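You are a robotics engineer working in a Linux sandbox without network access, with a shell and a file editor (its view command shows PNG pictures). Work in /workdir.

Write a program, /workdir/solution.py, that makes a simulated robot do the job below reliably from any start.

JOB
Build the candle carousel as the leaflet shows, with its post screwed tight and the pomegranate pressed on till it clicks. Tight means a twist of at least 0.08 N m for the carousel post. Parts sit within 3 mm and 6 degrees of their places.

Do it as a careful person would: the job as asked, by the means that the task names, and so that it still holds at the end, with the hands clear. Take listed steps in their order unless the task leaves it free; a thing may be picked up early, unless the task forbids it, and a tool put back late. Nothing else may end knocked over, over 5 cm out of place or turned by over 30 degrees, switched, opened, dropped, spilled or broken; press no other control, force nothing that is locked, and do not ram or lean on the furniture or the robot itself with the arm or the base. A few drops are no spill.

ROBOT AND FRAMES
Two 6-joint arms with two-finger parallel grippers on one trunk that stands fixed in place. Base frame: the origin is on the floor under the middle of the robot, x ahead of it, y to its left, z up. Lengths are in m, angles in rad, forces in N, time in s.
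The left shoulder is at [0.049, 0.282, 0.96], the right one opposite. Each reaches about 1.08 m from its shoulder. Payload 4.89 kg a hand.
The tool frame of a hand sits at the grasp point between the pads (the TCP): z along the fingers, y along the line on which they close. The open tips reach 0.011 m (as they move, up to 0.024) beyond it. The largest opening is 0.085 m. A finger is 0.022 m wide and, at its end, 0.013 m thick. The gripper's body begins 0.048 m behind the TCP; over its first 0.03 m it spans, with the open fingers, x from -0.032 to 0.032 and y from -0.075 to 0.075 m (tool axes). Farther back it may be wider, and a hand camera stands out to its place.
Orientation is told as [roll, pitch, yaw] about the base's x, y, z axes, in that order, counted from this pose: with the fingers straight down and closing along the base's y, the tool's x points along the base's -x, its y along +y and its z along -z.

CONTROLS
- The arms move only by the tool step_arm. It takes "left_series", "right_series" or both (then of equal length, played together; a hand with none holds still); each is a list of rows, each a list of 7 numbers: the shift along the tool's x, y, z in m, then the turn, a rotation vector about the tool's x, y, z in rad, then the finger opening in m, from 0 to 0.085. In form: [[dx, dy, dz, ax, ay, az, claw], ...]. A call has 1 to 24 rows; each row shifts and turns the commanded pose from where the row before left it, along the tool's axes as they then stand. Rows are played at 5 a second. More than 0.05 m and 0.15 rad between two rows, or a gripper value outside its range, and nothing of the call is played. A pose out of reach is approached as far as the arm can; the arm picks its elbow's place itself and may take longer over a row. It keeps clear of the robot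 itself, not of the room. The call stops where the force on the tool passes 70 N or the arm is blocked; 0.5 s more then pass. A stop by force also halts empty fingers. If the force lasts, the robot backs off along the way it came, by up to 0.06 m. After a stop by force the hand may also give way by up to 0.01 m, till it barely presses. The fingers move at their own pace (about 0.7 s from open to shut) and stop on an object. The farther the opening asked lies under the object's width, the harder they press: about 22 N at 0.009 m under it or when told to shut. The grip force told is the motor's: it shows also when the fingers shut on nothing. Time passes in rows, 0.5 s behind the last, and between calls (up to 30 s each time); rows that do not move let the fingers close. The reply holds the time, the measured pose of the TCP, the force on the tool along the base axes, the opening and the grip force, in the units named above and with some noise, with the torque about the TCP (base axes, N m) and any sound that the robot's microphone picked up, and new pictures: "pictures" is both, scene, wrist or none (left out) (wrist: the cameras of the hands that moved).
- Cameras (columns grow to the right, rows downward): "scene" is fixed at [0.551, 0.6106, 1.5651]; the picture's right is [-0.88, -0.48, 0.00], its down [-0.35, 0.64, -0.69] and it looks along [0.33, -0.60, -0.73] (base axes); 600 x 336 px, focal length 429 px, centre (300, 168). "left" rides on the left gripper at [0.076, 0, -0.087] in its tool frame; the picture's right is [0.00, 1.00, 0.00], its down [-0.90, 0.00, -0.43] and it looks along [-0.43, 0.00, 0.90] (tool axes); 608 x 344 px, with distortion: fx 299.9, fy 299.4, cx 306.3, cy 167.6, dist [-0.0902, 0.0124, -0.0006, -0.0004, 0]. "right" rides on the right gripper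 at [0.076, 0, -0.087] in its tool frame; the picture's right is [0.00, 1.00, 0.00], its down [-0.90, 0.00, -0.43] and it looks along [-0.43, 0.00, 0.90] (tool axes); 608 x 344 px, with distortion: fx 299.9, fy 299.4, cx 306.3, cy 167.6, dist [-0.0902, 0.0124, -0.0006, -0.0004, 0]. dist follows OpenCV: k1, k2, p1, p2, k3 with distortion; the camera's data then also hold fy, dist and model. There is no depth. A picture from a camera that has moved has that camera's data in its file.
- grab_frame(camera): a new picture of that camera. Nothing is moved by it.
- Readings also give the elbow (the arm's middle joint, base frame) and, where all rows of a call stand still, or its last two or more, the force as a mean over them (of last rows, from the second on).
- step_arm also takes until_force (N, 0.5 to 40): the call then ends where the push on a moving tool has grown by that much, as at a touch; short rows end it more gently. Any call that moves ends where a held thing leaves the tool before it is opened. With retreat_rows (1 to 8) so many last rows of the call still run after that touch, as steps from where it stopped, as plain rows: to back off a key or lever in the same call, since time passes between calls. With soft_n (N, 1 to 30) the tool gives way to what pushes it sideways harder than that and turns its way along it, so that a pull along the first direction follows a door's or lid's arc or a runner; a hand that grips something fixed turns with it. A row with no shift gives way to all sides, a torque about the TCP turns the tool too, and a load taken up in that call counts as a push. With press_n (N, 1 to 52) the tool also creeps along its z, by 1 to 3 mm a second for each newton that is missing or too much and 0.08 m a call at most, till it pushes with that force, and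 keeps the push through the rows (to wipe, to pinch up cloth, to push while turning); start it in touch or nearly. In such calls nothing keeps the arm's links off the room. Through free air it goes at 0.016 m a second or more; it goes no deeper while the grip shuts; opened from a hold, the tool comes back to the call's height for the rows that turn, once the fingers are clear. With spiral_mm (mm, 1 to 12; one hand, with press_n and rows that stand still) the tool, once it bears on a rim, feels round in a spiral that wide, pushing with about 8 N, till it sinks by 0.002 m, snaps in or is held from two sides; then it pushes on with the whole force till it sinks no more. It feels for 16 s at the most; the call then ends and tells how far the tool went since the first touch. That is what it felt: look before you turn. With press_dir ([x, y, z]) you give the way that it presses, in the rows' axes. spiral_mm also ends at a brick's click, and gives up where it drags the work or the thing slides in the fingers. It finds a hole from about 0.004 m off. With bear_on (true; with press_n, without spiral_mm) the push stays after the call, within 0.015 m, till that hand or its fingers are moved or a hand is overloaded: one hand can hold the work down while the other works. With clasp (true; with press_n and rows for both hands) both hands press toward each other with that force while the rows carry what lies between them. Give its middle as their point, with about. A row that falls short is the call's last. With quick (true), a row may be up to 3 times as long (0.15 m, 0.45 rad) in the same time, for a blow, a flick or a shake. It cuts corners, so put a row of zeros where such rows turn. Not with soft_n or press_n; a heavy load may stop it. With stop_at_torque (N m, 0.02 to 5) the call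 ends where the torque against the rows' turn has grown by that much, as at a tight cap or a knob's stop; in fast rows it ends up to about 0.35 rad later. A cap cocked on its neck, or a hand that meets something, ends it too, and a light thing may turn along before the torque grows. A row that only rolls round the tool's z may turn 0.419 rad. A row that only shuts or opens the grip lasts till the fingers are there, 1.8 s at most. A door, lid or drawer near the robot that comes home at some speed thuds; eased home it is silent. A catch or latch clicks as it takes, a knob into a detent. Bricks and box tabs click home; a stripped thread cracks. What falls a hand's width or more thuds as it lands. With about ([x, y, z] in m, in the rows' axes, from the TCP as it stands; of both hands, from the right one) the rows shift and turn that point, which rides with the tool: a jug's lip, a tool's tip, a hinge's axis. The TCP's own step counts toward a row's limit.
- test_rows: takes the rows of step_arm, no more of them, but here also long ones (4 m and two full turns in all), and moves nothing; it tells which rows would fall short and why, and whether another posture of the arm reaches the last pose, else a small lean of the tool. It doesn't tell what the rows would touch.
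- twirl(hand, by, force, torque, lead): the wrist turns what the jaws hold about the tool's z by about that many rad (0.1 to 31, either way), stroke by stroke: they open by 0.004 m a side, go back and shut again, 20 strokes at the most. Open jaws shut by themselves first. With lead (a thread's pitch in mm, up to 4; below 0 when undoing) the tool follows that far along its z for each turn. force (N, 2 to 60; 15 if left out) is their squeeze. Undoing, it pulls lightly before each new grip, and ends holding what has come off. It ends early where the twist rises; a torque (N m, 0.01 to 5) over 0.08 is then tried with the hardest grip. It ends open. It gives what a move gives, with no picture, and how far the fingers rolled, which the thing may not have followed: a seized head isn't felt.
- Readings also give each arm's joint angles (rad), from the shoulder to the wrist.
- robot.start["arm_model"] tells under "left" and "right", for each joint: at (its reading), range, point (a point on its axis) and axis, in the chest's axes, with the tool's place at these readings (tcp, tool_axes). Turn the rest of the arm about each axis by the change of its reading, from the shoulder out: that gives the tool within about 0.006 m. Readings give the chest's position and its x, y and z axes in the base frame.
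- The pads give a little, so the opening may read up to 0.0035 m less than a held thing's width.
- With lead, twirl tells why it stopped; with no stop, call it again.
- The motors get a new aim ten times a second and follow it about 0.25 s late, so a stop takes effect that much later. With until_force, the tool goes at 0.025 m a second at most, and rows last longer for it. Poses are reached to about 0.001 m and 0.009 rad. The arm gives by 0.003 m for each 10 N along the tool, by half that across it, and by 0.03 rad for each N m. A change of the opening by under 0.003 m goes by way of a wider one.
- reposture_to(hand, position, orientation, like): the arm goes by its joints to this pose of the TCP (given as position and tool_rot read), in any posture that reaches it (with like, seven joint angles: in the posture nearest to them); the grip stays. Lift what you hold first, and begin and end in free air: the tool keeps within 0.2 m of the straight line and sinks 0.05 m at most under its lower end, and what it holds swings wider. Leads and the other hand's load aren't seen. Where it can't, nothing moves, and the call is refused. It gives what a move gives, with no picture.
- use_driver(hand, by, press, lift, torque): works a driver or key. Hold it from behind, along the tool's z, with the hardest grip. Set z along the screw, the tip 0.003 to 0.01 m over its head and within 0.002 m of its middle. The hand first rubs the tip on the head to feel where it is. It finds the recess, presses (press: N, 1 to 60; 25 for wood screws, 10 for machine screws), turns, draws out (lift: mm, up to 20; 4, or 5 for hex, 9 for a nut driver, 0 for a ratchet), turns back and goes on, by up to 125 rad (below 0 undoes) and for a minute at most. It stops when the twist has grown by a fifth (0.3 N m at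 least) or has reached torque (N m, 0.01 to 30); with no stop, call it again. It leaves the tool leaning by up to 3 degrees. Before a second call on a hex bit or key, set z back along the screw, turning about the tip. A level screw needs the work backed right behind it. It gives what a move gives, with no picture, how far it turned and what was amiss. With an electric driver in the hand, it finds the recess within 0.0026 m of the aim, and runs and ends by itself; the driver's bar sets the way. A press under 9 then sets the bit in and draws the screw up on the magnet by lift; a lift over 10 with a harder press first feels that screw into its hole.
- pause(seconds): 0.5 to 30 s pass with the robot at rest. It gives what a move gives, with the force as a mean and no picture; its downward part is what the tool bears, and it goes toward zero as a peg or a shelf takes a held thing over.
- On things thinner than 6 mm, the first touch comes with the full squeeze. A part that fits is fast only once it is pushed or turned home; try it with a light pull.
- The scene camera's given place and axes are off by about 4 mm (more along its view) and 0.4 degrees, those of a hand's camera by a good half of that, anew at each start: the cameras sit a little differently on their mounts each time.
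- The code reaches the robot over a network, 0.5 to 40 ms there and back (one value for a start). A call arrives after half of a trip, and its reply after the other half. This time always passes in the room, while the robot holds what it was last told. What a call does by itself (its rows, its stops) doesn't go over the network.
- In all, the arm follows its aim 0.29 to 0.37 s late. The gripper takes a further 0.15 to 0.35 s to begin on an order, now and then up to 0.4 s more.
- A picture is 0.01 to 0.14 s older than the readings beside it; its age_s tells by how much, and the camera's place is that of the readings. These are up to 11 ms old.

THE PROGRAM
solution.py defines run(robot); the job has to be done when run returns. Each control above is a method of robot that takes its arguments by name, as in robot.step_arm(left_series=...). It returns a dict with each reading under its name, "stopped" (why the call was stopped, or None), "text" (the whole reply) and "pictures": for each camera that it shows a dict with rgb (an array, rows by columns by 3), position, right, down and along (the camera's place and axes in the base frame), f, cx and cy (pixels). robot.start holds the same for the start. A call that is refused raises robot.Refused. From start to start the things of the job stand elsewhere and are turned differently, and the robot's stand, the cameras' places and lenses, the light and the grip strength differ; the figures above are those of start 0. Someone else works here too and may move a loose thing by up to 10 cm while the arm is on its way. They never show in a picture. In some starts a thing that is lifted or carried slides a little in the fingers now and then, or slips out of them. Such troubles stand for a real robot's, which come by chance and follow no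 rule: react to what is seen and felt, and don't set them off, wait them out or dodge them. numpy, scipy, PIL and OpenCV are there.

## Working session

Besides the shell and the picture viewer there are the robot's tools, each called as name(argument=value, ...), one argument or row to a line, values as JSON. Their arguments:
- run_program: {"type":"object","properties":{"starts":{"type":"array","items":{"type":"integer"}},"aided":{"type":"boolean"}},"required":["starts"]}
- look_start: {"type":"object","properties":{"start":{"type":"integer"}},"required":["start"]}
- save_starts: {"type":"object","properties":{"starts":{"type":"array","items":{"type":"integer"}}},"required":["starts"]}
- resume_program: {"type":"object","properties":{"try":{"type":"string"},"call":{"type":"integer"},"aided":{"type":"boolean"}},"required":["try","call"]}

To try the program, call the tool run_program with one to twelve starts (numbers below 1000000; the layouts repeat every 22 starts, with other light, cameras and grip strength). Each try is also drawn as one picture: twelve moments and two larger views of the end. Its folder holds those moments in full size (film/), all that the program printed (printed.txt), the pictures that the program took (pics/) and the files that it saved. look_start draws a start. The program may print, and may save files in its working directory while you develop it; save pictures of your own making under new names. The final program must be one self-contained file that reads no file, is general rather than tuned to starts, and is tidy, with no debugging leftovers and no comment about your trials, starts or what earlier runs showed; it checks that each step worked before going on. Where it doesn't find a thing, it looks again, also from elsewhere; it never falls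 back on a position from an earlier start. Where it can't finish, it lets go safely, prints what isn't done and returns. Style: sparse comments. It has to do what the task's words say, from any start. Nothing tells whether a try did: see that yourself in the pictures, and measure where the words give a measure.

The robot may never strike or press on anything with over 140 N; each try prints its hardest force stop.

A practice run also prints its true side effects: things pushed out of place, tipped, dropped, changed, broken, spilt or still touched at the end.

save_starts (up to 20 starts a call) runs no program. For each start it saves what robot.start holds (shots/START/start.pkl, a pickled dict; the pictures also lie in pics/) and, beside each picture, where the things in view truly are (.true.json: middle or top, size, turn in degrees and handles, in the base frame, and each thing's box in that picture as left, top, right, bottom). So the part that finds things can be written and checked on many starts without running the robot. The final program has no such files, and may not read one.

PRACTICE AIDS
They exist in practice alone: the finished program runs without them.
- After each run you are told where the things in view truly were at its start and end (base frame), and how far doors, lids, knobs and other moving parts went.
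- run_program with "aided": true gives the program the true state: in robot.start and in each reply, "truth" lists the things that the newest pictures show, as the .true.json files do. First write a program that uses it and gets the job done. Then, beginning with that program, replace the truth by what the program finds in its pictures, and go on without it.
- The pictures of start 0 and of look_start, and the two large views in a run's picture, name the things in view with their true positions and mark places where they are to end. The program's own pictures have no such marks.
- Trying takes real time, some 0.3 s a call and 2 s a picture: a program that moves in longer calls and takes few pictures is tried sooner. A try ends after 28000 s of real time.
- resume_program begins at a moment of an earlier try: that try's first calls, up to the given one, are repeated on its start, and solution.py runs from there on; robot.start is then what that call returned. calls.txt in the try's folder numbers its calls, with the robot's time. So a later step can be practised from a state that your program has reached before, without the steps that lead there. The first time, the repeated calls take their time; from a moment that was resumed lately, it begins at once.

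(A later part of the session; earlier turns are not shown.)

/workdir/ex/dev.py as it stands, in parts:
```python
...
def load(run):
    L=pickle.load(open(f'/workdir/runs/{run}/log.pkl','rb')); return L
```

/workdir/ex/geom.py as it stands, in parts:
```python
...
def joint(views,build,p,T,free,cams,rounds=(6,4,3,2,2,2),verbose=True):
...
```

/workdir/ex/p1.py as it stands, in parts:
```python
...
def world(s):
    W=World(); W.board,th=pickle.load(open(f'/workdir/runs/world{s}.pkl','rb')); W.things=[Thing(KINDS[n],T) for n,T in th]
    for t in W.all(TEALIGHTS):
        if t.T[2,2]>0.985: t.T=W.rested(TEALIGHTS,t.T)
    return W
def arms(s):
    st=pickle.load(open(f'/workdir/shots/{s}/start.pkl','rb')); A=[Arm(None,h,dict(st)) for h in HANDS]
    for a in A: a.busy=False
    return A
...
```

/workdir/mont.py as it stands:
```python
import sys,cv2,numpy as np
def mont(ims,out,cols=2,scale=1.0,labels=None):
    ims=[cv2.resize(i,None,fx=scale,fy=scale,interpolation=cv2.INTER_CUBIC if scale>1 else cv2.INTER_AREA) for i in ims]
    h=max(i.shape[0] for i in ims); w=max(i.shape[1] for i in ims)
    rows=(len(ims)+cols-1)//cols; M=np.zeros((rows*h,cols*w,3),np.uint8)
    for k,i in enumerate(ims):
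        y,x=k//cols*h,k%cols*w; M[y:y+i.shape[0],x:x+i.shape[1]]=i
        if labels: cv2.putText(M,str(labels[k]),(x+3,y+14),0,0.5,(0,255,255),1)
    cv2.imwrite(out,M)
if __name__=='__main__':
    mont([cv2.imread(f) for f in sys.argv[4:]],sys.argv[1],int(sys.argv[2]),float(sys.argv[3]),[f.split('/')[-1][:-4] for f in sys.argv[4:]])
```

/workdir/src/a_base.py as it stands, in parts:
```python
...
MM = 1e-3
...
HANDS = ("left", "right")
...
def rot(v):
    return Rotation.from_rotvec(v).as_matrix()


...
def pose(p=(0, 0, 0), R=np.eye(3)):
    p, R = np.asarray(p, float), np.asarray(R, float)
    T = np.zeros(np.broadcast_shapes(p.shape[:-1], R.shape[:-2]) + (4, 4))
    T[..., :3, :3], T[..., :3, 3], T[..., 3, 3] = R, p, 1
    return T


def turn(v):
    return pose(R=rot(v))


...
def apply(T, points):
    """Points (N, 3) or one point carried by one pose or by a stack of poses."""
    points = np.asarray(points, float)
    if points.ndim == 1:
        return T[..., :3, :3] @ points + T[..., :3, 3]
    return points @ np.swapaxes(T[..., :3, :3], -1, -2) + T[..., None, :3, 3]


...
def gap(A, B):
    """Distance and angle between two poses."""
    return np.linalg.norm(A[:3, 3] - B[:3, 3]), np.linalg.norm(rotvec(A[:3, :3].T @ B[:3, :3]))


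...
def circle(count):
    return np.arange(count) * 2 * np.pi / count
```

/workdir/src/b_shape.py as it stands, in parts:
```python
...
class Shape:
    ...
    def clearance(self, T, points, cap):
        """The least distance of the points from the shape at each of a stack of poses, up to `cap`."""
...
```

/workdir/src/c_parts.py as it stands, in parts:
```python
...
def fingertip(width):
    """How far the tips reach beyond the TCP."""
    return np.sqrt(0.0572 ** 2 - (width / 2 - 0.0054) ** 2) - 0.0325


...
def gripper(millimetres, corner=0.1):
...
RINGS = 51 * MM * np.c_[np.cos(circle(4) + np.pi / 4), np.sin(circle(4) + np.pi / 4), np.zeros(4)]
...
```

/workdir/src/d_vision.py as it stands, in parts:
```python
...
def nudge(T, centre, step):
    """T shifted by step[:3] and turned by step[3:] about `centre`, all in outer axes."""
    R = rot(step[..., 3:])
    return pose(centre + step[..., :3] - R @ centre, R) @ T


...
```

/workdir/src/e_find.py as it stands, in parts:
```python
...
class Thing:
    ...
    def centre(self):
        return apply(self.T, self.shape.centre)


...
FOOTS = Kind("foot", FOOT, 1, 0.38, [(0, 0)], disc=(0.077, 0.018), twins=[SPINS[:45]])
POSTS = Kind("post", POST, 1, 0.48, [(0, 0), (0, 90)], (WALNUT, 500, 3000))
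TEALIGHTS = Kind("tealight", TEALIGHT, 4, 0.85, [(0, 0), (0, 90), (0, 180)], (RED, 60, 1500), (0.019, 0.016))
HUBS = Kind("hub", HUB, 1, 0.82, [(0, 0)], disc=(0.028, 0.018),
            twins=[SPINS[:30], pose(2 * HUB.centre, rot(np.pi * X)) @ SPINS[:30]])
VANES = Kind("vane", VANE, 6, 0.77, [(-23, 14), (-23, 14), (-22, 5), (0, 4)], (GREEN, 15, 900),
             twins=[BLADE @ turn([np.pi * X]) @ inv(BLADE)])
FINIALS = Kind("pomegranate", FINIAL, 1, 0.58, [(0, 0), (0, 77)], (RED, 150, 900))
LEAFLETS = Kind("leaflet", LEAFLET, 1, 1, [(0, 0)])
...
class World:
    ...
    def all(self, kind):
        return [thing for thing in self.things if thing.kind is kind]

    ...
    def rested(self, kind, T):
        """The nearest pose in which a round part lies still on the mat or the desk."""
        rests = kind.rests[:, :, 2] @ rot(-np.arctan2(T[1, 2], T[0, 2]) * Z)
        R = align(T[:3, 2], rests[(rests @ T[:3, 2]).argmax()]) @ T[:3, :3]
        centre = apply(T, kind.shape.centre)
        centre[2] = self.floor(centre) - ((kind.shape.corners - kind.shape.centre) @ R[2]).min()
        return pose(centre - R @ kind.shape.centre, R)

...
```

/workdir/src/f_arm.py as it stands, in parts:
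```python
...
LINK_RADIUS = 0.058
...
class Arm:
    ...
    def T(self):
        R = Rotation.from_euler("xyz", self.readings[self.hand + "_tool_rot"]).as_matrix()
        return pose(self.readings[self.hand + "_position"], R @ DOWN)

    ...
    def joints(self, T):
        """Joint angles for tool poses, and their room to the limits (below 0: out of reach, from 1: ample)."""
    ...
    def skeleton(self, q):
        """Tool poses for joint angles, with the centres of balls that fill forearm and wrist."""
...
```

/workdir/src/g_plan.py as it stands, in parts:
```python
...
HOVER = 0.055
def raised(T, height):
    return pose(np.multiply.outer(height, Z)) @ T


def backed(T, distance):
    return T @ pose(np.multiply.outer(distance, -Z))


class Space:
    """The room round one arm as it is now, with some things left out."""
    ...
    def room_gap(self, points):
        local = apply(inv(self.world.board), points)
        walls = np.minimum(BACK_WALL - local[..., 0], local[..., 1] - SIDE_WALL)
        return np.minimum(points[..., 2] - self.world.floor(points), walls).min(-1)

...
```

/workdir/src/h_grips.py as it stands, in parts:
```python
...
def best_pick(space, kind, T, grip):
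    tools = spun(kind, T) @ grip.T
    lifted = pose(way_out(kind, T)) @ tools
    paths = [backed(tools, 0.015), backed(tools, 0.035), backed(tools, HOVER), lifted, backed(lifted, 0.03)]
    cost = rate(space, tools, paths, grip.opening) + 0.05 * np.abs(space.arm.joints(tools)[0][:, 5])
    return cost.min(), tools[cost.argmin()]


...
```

```bash
cd /workdir/ex; cat > p3.py <<'EOF'
from p1 import *
def why(S,T,claw):
    q,room=S.arm.joints(T); hand=gripper(round(claw/MM)); balls=S.arm.skeleton(q)[1]
    own=np.concatenate([balls,apply(T,np.outer((0,-.08,-.16),Z))],1)
    return 'room %5.1f hand %4.0f floor %4.0f links %4.0f lfloor %4.0f other %4.0f'%(room.min(),1000*hand.clearance(T,S.points,0.02).min(),1000*S.room_gap(apply(T,hand.corners)).min(),1000*min(0.1,S.tree.query(balls)[0].min()-LINK_RADIUS-.005),1000*(S.room_gap(balls).min()-LINK_RADIUS),1000*(np.linalg.norm(own[:,:,None]-S.other,axis=-1).min()-.19))+' q %s'%np.round(q[0],1)
for s in map(int,sys.argv[1:]):
    W=world(s); A=arms(s)
    for kind in (POSTS,TEALIGHTS,HUBS):
        for t,seat in zip(W.all(kind),W.all(FOOTS)[0].T@SEATS[kind]): t.T=seat
    for t in W.all(VANES):
        ok=False
        for a,o in (A,A[::-1]):
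            S=Space(W,a,o,[t])
            ok|=any([best_pick(S,VANES,t.T,g)[0]<np.inf for g in VANES.grips])
        if not ok:
            print('L',s,t.centre,'yaw %4.0f roll %4.0f pitch %4.0f'%tuple(Rotation.from_matrix(t.T[:3,:3]).as_euler('xyz',degrees=True)[[2,0,1]]))
            a,o=A if t.centre[1]>0 else A[::-1]
            S=Space(W,a,o,[t])
            for k in (1,2,4,5,6):
                g=VANES.grips[k]; T=t.T@g.T
                print('    ',k,why(S,np.array([T,backed(T,0.03),backed(T,HOVER)]),g.opening))
EOF
python p3.py 0 2 3 7 10 12 13 15 & python p3.py 16 17 18 19 20 21 > /tmp/b.txt; wait; cat /tmp/b.txt
```

```text
L 0 [0.708 0.122 0.748] yaw  -77 roll  -25 pitch   13
     1 room   3.4 hand   -1 floor   16 links  100 lfloor  207 other  366 q [-0.1  0.9  1.2  0.4 -0.2 -1.1]
     2 room   1.6 hand   -1 floor   15 links   92 lfloor  201 other  330 q [-0.2  1.   0.9  0.5  0.   2.1]
     4 room   3.4 hand   -1 floor   16 links  100 lfloor  207 other  366 q [-0.1  0.9  1.2  0.4 -0.2  2. ]
     5 room   2.6 hand   -1 floor   12 links  100 lfloor  197 other  403 q [-0.1  0.8  1.4  0.3 -0.4  2. ]
     6 room   1.9 hand   -1 floor   12 links  100 lfloor  175 other  411 q [ 0.   0.8  1.5  0.2 -0.6  1.9]
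L 2 [ 0.68  -0.184  0.748] yaw  -29 roll  -24 pitch   13
     1 room   3.0 hand   -1 floor   16 links   72 lfloor  184 other  220 q [ 0.3  0.8  1.4  0.3 -0.3 -0.8]
     2 room   2.4 hand   -1 floor   16 links   85 lfloor  173 other  282 q [ 0.3  0.9  1.2  0.4 -0.1  2.4]
     4 room   2.5 hand   -1 floor   16 links   72 lfloor  184 other  220 q [ 0.3  0.8  1.4  0.3 -0.3  2.4]
     5 room   2.4 hand   -1 floor   13 links   76 lfloor  197 other  173 q [ 0.4  0.7  1.6  0.1 -0.5  2.4]
     6 room   1.8 hand   -6 floor   13 links   99 lfloor  174 other  131 q [ 0.4  0.7  1.7 -0.1 -0.6  2.5]
L 3 [ 0.841 -0.336  0.744] yaw  125 roll  -23 pitch    6
     1 room   2.1 hand   20 floor   16 links  100 lfloor  -63 other  578 q [-0.2  0.9  1.4 -0.1  0.4  2.4]
     2 room   3.3 hand   20 floor   19 links  100 lfloor   -9 other  518 q [-0.2  0.8  1.5 -0.4  0.2 -0.8]
     4 room   2.7 hand   20 floor   16 links  100 lfloor  -63 other  578 q [-0.2  0.9  1.4 -0.1  0.4 -0.7]
     5 room   2.2 hand   20 floor   13 links  100 lfloor -114 other  612 q [-0.3  1.   1.2  0.1  0.5 -0.5]
     6 room   1.8 hand   20 floor   -9 links  100 lfloor -160 other  629 q [-0.3  1.1  0.9  0.4  0.7 -0.3]
L 7 [0.867 0.238 0.749] yaw -132 roll  -25 pitch   13
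     1 room  -2.1 hand   20 floor   16 links   83 lfloor  178 other  443 q [-0.1  1.5  0.   0.4  0.2 -2.1]
     2 room  -0.9 hand   20 floor   15 links   95 lfloor  193 other  387 q [-0.2  1.4  0.2  0.3  0.4  1.1]
     4 room  -2.1 hand   20 floor   16 links   83 lfloor  178 other  443 q [-0.1  1.5  0.   0.4  0.2  1.1]
     5 room  -3.2 hand   15 floor   12 links   71 lfloor  171 other  499 q [-0.   1.5  0.   0.5 -0.   1. ]
     6 room  -4.2 hand    7 floor   12 links   75 lfloor  170 other  532 q [ 0.   1.5  0.   0.6 -0.2  1. ]
L 10 [ 0.808 -0.113  0.748] yaw  132 roll  -24 pitch   13
     1 room   2.9 hand   -2 floor   16 links  100 lfloor  116 other  373 q [ 0.1  0.9  1.4 -0.3  0.3  2.3]
     2 room   3.4 hand   -1 floor   15 links  100 lfloor  143 other  313 q [ 0.2  0.9  1.5 -0.5  0.  -1. ]
     4 room   3.1 hand   -2 floor   16 links  100 lfloor  116 other  373 q [ 0.1  0.9  1.4 -0.3  0.3 -0.9]
     5 room   2.4 hand   -3 floor   13 links  100 lfloor   94 other  424 q [ 0.   0.9  1.3 -0.1  0.5 -0.7]
     6 room   1.9 hand   -2 floor   12 links  100 lfloor   60 other  461 q [-0.   1.   1.1  0.2  0.6 -0.6]
L 12 [ 0.849 -0.248  0.749] yaw   57 roll  -24 pitch   14
     1 room   3.3 hand   -2 floor   17 links   95 lfloor  174 other  352 q [ 0.1  0.8  1.5 -0.4 -0.2  1.1]
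     2 room   2.5 hand   -1 floor   16 links   52 lfloor  184 other  308 q [ 0.2  0.9  1.3 -0.2 -0.5 -2.2]
     4 room   3.3 hand   -2 floor   17 links   95 lfloor  174 other  352 q [ 0.1  0.8  1.5 -0.4 -0.2 -2.1]
     5 room   3.4 hand   -2 floor   13 links  100 lfloor  162 other  408 q [ 0.   0.8  1.6 -0.5  0.1 -2. ]
     6 room   2.8 hand   -2 floor   13 links   89 lfloor  131 other  469 q [-0.1  0.8  1.7 -0.6  0.3 -1.9]
L 12 [0.813 0.081 0.749] yaw  -19 roll  -24 pitch   14
     1 room   2.6 hand   -3 floor   17 links  100 lfloor  208 other  379 q [-0.1  0.9  1.2  0.  -0.4 -0.1]
     2 room   0.3 hand   -2 floor   16 links  100 lfloor  202 other  400 q [-0.1  1.1  0.8  0.3 -0.4  2.9]
     4 room  -0.1 hand   -3 floor   17 links  100 lfloor  208 other  379 q [-0.1  0.9  1.2  0.  -0.4  3. ]
     5 room  -0.6 hand   -3 floor   13 links  100 lfloor  175 other  366 q [-0.1  0.9  1.5 -0.2 -0.4  3.1]
     6 room  -0.2 hand   -2 floor   13 links  100 lfloor  135 other  364 q [-0.1  0.9  1.6 -0.5 -0.4 -3. ]
L 13 [ 0.852 -0.281  0.749] yaw  169 roll  -25 pitch   12
     1 room  -0.3 hand   20 floor   16 links  100 lfloor  -24 other  562 q [-0.1  1.   1.1  0.   0.4 -3.1]
     2 room   2.6 hand   20 floor   16 links  100 lfloor  -14 other  532 q [-0.1  0.9  1.4 -0.2  0.4 -0. ]
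     4 room   2.6 hand   20 floor   16 links  100 lfloor  -24 other  562 q [-0.1  1.   1.1  0.   0.4  0.1]
     5 room   0.3 hand   20 floor   13 links  100 lfloor  -27 other  568 q [-0.1  1.2  0.6  0.3  0.4  0.2]
     6 room  -2.6 hand   20 floor   12 links  100 lfloor  -16 other  570 q [-0.1  1.5  0.   0.6  0.3  0.3]
L 15 [0.918 0.156 0.749] yaw -172 roll  -25 pitch   13
     1 room  -3.1 hand   20 floor   16 links   86 lfloor  201 other  324 q [-0.2  1.5  0.   0.2  0.4 -2.6]
     2 room  -0.6 hand   20 floor   15 links   51 lfloor  191 other  295 q [-0.3  1.5  0.  -0.   0.5  0.5]
     4 room  -3.1 hand   20 floor   16 links   86 lfloor  201 other  324 q [-0.2  1.5  0.   0.2  0.4  0.5]
     5 room  -5.5 hand   20 floor   13 links  100 lfloor  186 other  357 q [-0.2  1.5  0.   0.4  0.2  0.6]
     6 room  -7.7 hand   -8 floor   12 links  100 lfloor  160 other  390 q [-0.2  1.5  0.   0.7  0.1  0.6]
L 16 [0.886 0.23  0.748] yaw  -85 roll  -25 pitch   13
     1 room  -2.3 hand   20 floor   16 links  100 lfloor  164 other  518 q [-0.   1.5  0.   0.4 -0.1 -1.4]
     2 room  -3.3 hand   20 floor   15 links   96 lfloor  179 other  460 q [-0.1  1.5  0.   0.5  0.1  1.8]
     4 room  -2.3 hand   20 floor   16 links  100 lfloor  164 other  518 q [-0.   1.5  0.   0.4 -0.1  1.8]
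     5 room  -1.2 hand   20 floor   12 links  100 lfloor  154 other  548 q [ 0.1  1.5  0.   0.4 -0.3  1.7]
     6 room  -0.2 hand   20 floor   12 links  100 lfloor  157 other  570 q [ 0.1  1.3  0.5  0.4 -0.6  1.6]
L 17 [0.921 0.377 0.743] yaw -141 roll  -23 pitch    6
     1 room  -3.4 hand   20 floor    9 links  100 lfloor  154 other  539 q [ 0.1  1.5  0.   0.4  0.2 -2.4]
     2 room  -1.4 hand   20 floor   11 links   95 lfloor  152 other  516 q [0.  1.5 0.  0.2 0.4 0.7]
     4 room  -3.4 hand   20 floor    9 links  100 lfloor  154 other  539 q [0.1 1.5 0.  0.4 0.2 0.7]
     5 room  -5.3 hand   20 floor   12 links  100 lfloor  159 other  563 q [0.1 1.5 0.  0.6 0.1 0.7]
     6 room  -7.1 hand   20 floor   12 links  100 lfloor  149 other  585 q [ 0.1  1.5  0.   0.8 -0.1  0.7]
L 17 [ 0.745 -0.305  0.747] yaw -149 roll  -39 pitch   13
     1 room   2.1 hand   13 floor   10 links  100 lfloor  -53 other  557 q [-0.2  1.   1.   0.5  0.4 -2.1]
     2 room   2.0 hand   20 floor   10 links  100 lfloor  -91 other  559 q [-0.2  0.9  1.3  0.4  0.6  1. ]
     4 room   2.1 hand   13 floor   10 links  100 lfloor  -53 other  557 q [-0.2  1.   1.   0.5  0.4  1. ]
     5 room  -0.0 hand    4 floor    8 links  100 lfloor   -3 other  556 q [-0.1  1.2  0.7  0.7  0.2  1. ]
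     6 room  -2.0 hand   -6 floor    8 links   74 lfloor   56 other  540 q [-0.   1.5  0.   0.8  0.1  1. ]
L 18 [0.971 0.357 0.743] yaw -130 roll  -38 pitch    7
     1 room  -7.5 hand  -20 floor    3 links   44 lfloor  163 other  525 q [ 0.   1.5  0.   0.6  0.3 -2.1]
     2 room  -6.0 hand  -40 floor   13 links   45 lfloor  167 other  488 q [-0.   1.5  0.   0.5  0.5  1.1]
     4 room  -7.5 hand  -20 floor    3 links   44 lfloor  163 other  525 q [0.  1.5 0.  0.6 0.3 1.1]
     5 room  -8.7 hand  -16 floor  -25 links   54 lfloor  148 other  552 q [0.1 1.5 0.  0.7 0.1 1. ]
     6 room  -9.7 hand    6 floor  -42 links   79 lfloor  125 other  578 q [ 0.1  1.5  0.   0.9 -0.1  1. ]
L 19 [ 0.85  -0.087  0.749] yaw  -97 roll  -24 pitch   14
     1 room  -3.0 hand   14 floor   16 links  100 lfloor  202 other  352 q [ 0.2  1.5  0.   0.4  0.1 -1.8]
     2 room  -1.9 hand   14 floor   16 links   95 lfloor  194 other  406 q [0.2 1.5 0.  0.4 0.3 1.4]
     4 room  -3.0 hand   14 floor   16 links  100 lfloor  202 other  352 q [0.2 1.5 0.  0.4 0.1 1.3]
     5 room  -4.1 hand   11 floor   13 links   76 lfloor  191 other  291 q [ 0.3  1.5  0.   0.5 -0.1  1.3]
     6 room  -5.0 hand    9 floor   13 links   49 lfloor  169 other  235 q [ 0.4  1.5  0.   0.6 -0.3  1.2]
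L 20 [0.909 0.343 0.744] yaw -111 roll  -24 pitch    6
     1 room  -3.3 hand   20 floor   16 links  100 lfloor  154 other  556 q [ 0.1  1.5  0.   0.4  0.  -1.9]
     2 room  -2.6 hand   20 floor   18 links  100 lfloor  157 other  523 q [0.  1.5 0.  0.4 0.2 1.3]
     4 room  -3.3 hand   20 floor   16 links  100 lfloor  154 other  556 q [0.1 1.5 0.  0.4 0.  1.2]
     5 room  -3.9 hand   20 floor   13 links  100 lfloor  157 other  586 q [ 0.2  1.5  0.   0.5 -0.2  1.1]
     6 room  -4.4 hand   20 floor   13 links  100 lfloor  153 other  612 q [ 0.2  1.5  0.   0.7 -0.4  1.1]
L 21 [ 0.976 -0.25   0.749] yaw -133 roll  -25 pitch   13
     1 room  -4.9 hand   20 floor   16 links  100 lfloor  187 other  527 q [-0.   1.5  0.   0.4  0.2 -2.2]
     2 room  -2.9 hand   20 floor   16 links  100 lfloor  150 other  551 q [-0.1  1.5  0.   0.2  0.4  1. ]
     4 room  -4.9 hand   20 floor   16 links  100 lfloor  187 other  527 q [-0.   1.5  0.   0.4  0.2  1. ]
     5 room  -6.9 hand   20 floor   13 links  100 lfloor  183 other  496 q [0.  1.5 0.  0.5 0.  1. ]
     6 room  -8.7 hand   20 floor   13 links  100 lfloor  159 other  454 q [ 0.1  1.5  0.   0.7 -0.1  0.9]
```

```bash
cd /workdir; cat > src/h_grips.py <<'EOF'

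# ---------------------------------------------------------------- grips and seats

OVERHAND = rot(np.pi * X)


def grasp(point, R, width, depth=5, aside=0):
    """The tool's pose with the pads' ends `depth` beyond a point (all in mm)."""
    return pose(np.multiply(point, MM) - R @ (aside * MM, 0, fingertip(width * MM) - depth * MM), R)


class Grips:
    """The ways to take a part: the tool's pose in the part's frame before and after closing, and a cost."""

    def __init__(self, width, margin, ways):
        self.width, self.opening = width * MM, (width + 2 * margin) * MM
        self.before, self.after, self.cost = map(np.array, zip(*ways))


def round_grips(width, lowest, pitches):
    for pitch in np.radians(pitches):
        aside = -5 * np.sign(pitch) * (abs(pitch) > 0.3)
        height = lowest + 5 * np.cos(pitch) + (11 - abs(aside)) * abs(np.sin(pitch))
        T = grasp((0, 0, height), OVERHAND @ rot(pitch * Y), width, aside=aside)
        yield T, T, 0.5 * pitch ** 2


def ball_grips():
    for pitch in np.radians(np.arange(-60, 61, 15)):
        T = grasp((0, 0, 33.7), OVERHAND @ rot(pitch * Y), 27, 8)
        yield T, T, 0.6 * (pitch + 0.3) ** 2


def post_grips():
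    for pitch in np.radians(np.arange(-60, 61, 15)):
        depth = 14 if abs(pitch) < 0.6 else 5
        T = grasp((0, 0, 110), OVERHAND @ rot(pitch * Y), 16, depth)
        yield T, T, pitch ** 2 + 0.1 * (14 - depth)


def tab_grips():
    """Grips on a vane's tab; those that come askew right a lying vane as they close."""
    for x, pitch, flip in itertools.product((23, 30), np.radians((-30, -15, 0, 15, 30, 45)), (0, 1)):
        R = rot(flip * np.pi * Z) @ OVERHAND @ rot(pitch * Y)
        for z in range(8, 18):
            T = grasp((x, 0, z), R, 2.5)
            poses = backed(T, np.array([0, 0.006, 0.012, 0.03]))
            if gripper(15).clearance(poses, VANES.cloud, 0.002).min() > 0.0008:
                if apply(T, gripper(3).corners)[:, 2].min() > 0.003:
                    for skew in (0, 0.2, 0.4, 0.6):
                        before = nudge(T, np.array([0, 0, 0.013]), np.array([0, 0, 0, skew, 0, 0]))
                        yield before, T, pitch ** 2 + 1.5 * flip + 0.03 * z + 6 * skew ** 2
                    break


POSTS.grips = Grips(16, 10, post_grips())
TEALIGHTS.grips = Grips(38, 7, round_grips(38, 7, (-30, -20, -10, 0, 10, 20, 30, 45, 60)))
HUBS.grips = Grips(55.5, 7, round_grips(55.5, 4, (-30, -15, 0, 15, 30, 45, 60)))
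VANES.grips = Grips(2.5, 6.25, tab_grips())
FINIALS.grips = Grips(27, 7, ball_grips())


class Joint:
    """Where a sort of part sits on its base, how deep it goes in, and how much play it has at the mouth."""

    def __init__(self, base, seats, depth, play, push=3):
        self.base, self.seats, self.depth, self.play, self.push = base, seats, depth * MM, np.multiply(play, MM), push


POSTS.joint = Joint(FOOTS, pose([(0, 0, 0)]), 10.6, (1, 1))
TEALIGHTS.joint = Joint(FOOTS, pose(RINGS), 6, (0.9, 0.9))
HUBS.joint = Joint(POSTS, pose([0.125 * Z]), 31.4, (2, 2), 5)
VANES.joint = Joint(HUBS, pose(0.018 * Z, rot(circle(6)[:, None] * Z)), 12.8, (1.3, 0.6))
FINIALS.joint = Joint(HUBS, pose([0.021 * Z]), 10.4, (2, 2), 10)


def spun(kind, T):
    """For each of a stack of poses, those that are as good for a part of this kind."""
    return T[:, None] @ turn(circle(1 if kind is VANES else 24)[:, None] * Z)


def rate(space, tools, paths, claw):
    """For each stack of equally good tool poses, the least cost of working at one, and that pose."""
    T = tools.reshape(-1, 4, 4)
    q, room = space.arm.joints(T)
    paths = [T, *paths(T)]
    room = np.min([space.arm.joints(P)[1] for P in paths], axis=0)
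    least = np.where(room > 0.1, 0.015, 0)
    for P in paths:
        alive = least > 0.0015
        least[alive] = np.minimum(least[alive], space.clearance(P[alive], claw, cap=0.015))
    cost = 2 * (1 - np.minimum(room, 1)) ** 2 + 0.5 * (1 + T[:, 2, 2]) + 0.05 * np.abs(q[:, 5])
    cost = np.where(least > 0.0015, cost + 0.012 / np.maximum(least, 1e-4) - 0.8, np.inf).reshape(tools.shape[:-2])
    return cost.min(-1), np.take_along_axis(tools, cost.argmin(-1)[..., None, None, None], -3)[..., 0, :, :]


def way_out(kind, T):
    """The shift that frees a part from where it lies."""
    return {POSTS: 0.032, VANES: 0.016}.get(kind, 0.008) * T[:3, 2] if T[2, 2] > 0.98 else 0.008 * Z


def rate_picks(space, kind, T, which=slice(None)):
    """Costs and tool poses of taking a part with each grip."""
    def paths(tools):
        lifted = pose(way_out(kind, T)) @ tools
        return backed(tools, 0.015), backed(tools, 0.035), backed(tools, HOVER), lifted, backed(lifted, 0.03)

    before, after = kind.grips.before[which], kind.grips.after[which]
    cost, tools = rate(space, spun(kind, T[None]) @ before[:, None], paths, kind.grips.opening)
    askew = np.abs(before - after).max((1, 2)) > 1e-6
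    return np.where(askew & (T[2, 1] > -0.2), np.inf, cost + kind.grips.cost[which]), tools


def rate_places(space, kind, seats, holds):
    """Costs and tool poses, by hold and seat, of setting a part down; a hold is the tool in the part's frame."""
    def paths(tools):
        return raised(tools, kind.joint.depth), raised(tools, kind.joint.depth + 0.03), backed(tools, 0.02), backed(tools, HOVER)

    first, index = np.unique(holds.round(9), axis=0, return_index=True, return_inverse=True)[1:]
    cost, tools = rate(space, spun(kind, seats) @ holds[first, None, None], paths, kind.grips.width + 0.006)
    return cost[index.ravel()], tools[index.ravel()]
EOF
cd ex; cat > p2.py <<'EOF'
from dev import *
KINDS={k.name:k for k in (FOOTS,POSTS,TEALIGHTS,HUBS,VANES,FINIALS,LEAFLETS)}
def world(s):
    W=World(); W.board,th=pickle.load(open(f'/workdir/runs/world{s}.pkl','rb')); W.things=[Thing(KINDS[n],T) for n,T in th]
    for t in W.all(TEALIGHTS):
        if t.T[2,2]>0.985: t.T=W.rested(TEALIGHTS,t.T)
    return W
def arms(s):
    st=pickle.load(open(f'/workdir/shots/{s}/start.pkl','rb')); A=[Arm(None,h,dict(st)) for h in HANDS]
    for a in A: a.busy=False
    return A
def gname(k):
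    g=VANES.grips; T=g.after[k]; p=apply(T,(0,0,fingertip(g.width)-0.005))*1000
    return 'x%.0f z%.0f p%.0f %s s%.1f'%(p[0],p[2],np.degrees(np.arctan2(T[0,2],-T[2,2])),'F' if T[0,0]<0 else '',gap(T,g.before[k])[1])
if __name__=='__main__':
  print([gname(k) for k in range(0,len(VANES.grips.cost),4)])
  for s in map(int,sys.argv[1:]):
    W=world(s); A=arms(s); t0=time.process_time()
    for kind in (POSTS,TEALIGHTS,HUBS):
        for t,seat in zip(W.all(kind),W.all(kind.joint.base)[0].T@kind.joint.seats): t.T=seat
    seats=W.all(HUBS)[0].T@VANES.joint.seats
    pl=[rate_places(Space(W,a,o,W.all(VANES)+W.all(HUBS)),VANES,seats,VANES.grips.after)[0] for a,o in (A,A[::-1])]
    print('\nL',s,end=': ')
    for t in W.all(VANES):
        c=np.array([rate_picks(Space(W,a,o,[t]),VANES,t.T)[0][:,None]+p for (a,o),p in zip((A,A[::-1]),pl)])
        h,k,j=np.unravel_index(c.argmin(),c.shape)
        if c.min()>1.5: print('[',t.centre[:2],'%.0f'%np.degrees(np.arcsin(t.T[2,1])),'LR'[h],gname(k),'%.1f]'%c.min(),end=' ')
    print('%.1fs'%(time.process_time()-t0),end='')
EOF
python p2.py 0 1 2 3 4 5 6 7 8 9 10 & python p2.py 11 12 13 14 15 16 17 18 19 20 21 > /tmp/b.txt; wait; tail -n +2 /tmp/b.txt
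```

```text
['x23 z13 p30 F s0.0', 'x23 z14 p15 F s0.0', 'x23 z16 p0  s0.0', 'x23 z16 p0 F s0.0', 'x23 z14 p15  s0.0', 'x23 z13 p30  s0.0', 'x23 z15 p45  s0.0', 'x30 z16 p30 F s0.0', 'x30 z16 p15 F s0.0', 'x30 z17 p0  s0.0', 'x30 z17 p0 F s0.0', 'x30 z16 p15  s0.0', 'x30 z16 p30  s0.0', 'x30 z17 p45  s0.0']

L 0: [ [0.708 0.122] -24 R x30 z17 p0  s0.6 4.2] 0.8s
L 1: [ [0.728 0.15 ] -23 R x30 z16 p15  s0.4 1.7] [ [0.922 0.215] -21 L x30 z16 p15 F s0.0 2.2] 2.3s
L 2: [ [ 0.68  -0.184] -23 R x30 z17 p0  s0.6 6.5] [ [0.955 0.353] -25 L x30 z16 p30  s0.2 1.6] 1.9s
L 3: [ [0.917 0.347] -23 L x30 z16 p15  s0.0 1.6] 1.3s
L 4: 1.9s
L 5: 2.6s
L 6: [ [ 0.796 -0.275] -23 R x30 z16 p15 F s0.0 2.1] [ [ 0.643 -0.162] -24 R x23 z16 p0  s0.2 1.7] 2.9s
L 7: 1.4s
L 8: [ [ 0.641 -0.164] -24 L x30 z16 p15  s0.4 2.4] 2.7s
L 9: [ [ 0.684 -0.105] -22 L x30 z17 p0  s0.6 3.7] [ [0.801 0.37 ] -38 L x30 z16 p15  s0.2 1.5] [ [ 0.848 -0.32 ] -79 L x23 z13 p30 F s0.0 inf] 1.2s
L 10: [ [ 0.808 -0.113] -23 L x30 z17 p0  s0.6 4.4] 1.1s
L 11: [ [0.654 0.347] -24 L x30 z17 p0  s0.0 1.7] [ [0.856 0.22 ] -23 L x30 z17 p0  s0.4 4.2] 1.6s
L 12: [ [ 0.849 -0.248] -24 R x30 z17 p0  s0.6 5.2] [ [ 0.662 -0.353] -23 L x30 z17 p0  s0.0 1.6] [ [0.813 0.081] -24 R x30 z16 p15  s0.6 6.5] 0.9s
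L 13: [ [0.741 0.343] -25 L x30 z17 p0  s0.0 1.6] 1.8s
L 14: 1.9s
L 15: 1.9s
L 16: [ [0.721 0.081] 3 R x30 z16 p15  s0.0 1.6] [ [0.886 0.23 ] -25 L x30 z17 p0  s0.4 1.6] [ [0.767 0.239] -24 L x30 z16 p15 F s0.0 2.1] 2.2s
L 17: [ [0.921 0.377] -23 L x30 z17 p0  s0.4 1.6] [ [ 0.745 -0.305] -38 R x30 z16 p15  s0.4 1.7] 1.7s
L 18: [ [0.971 0.357] -37 L x23 z13 p30 F s0.0 inf] 1.6s
L 19: [ [ 0.85  -0.087] -24 R x30 z17 p0  s0.4 1.6] 1.8s
L 20: [ [ 0.8   -0.362] -23 R x30 z16 p15  s0.2 1.5] [ [0.909 0.343] -24 L x30 z17 p0  s0.4 1.6] 1.7s
L 21: [ [ 0.976 -0.25 ] -24 R x30 z17 p0  s0.4 2.7] 2.6s
```

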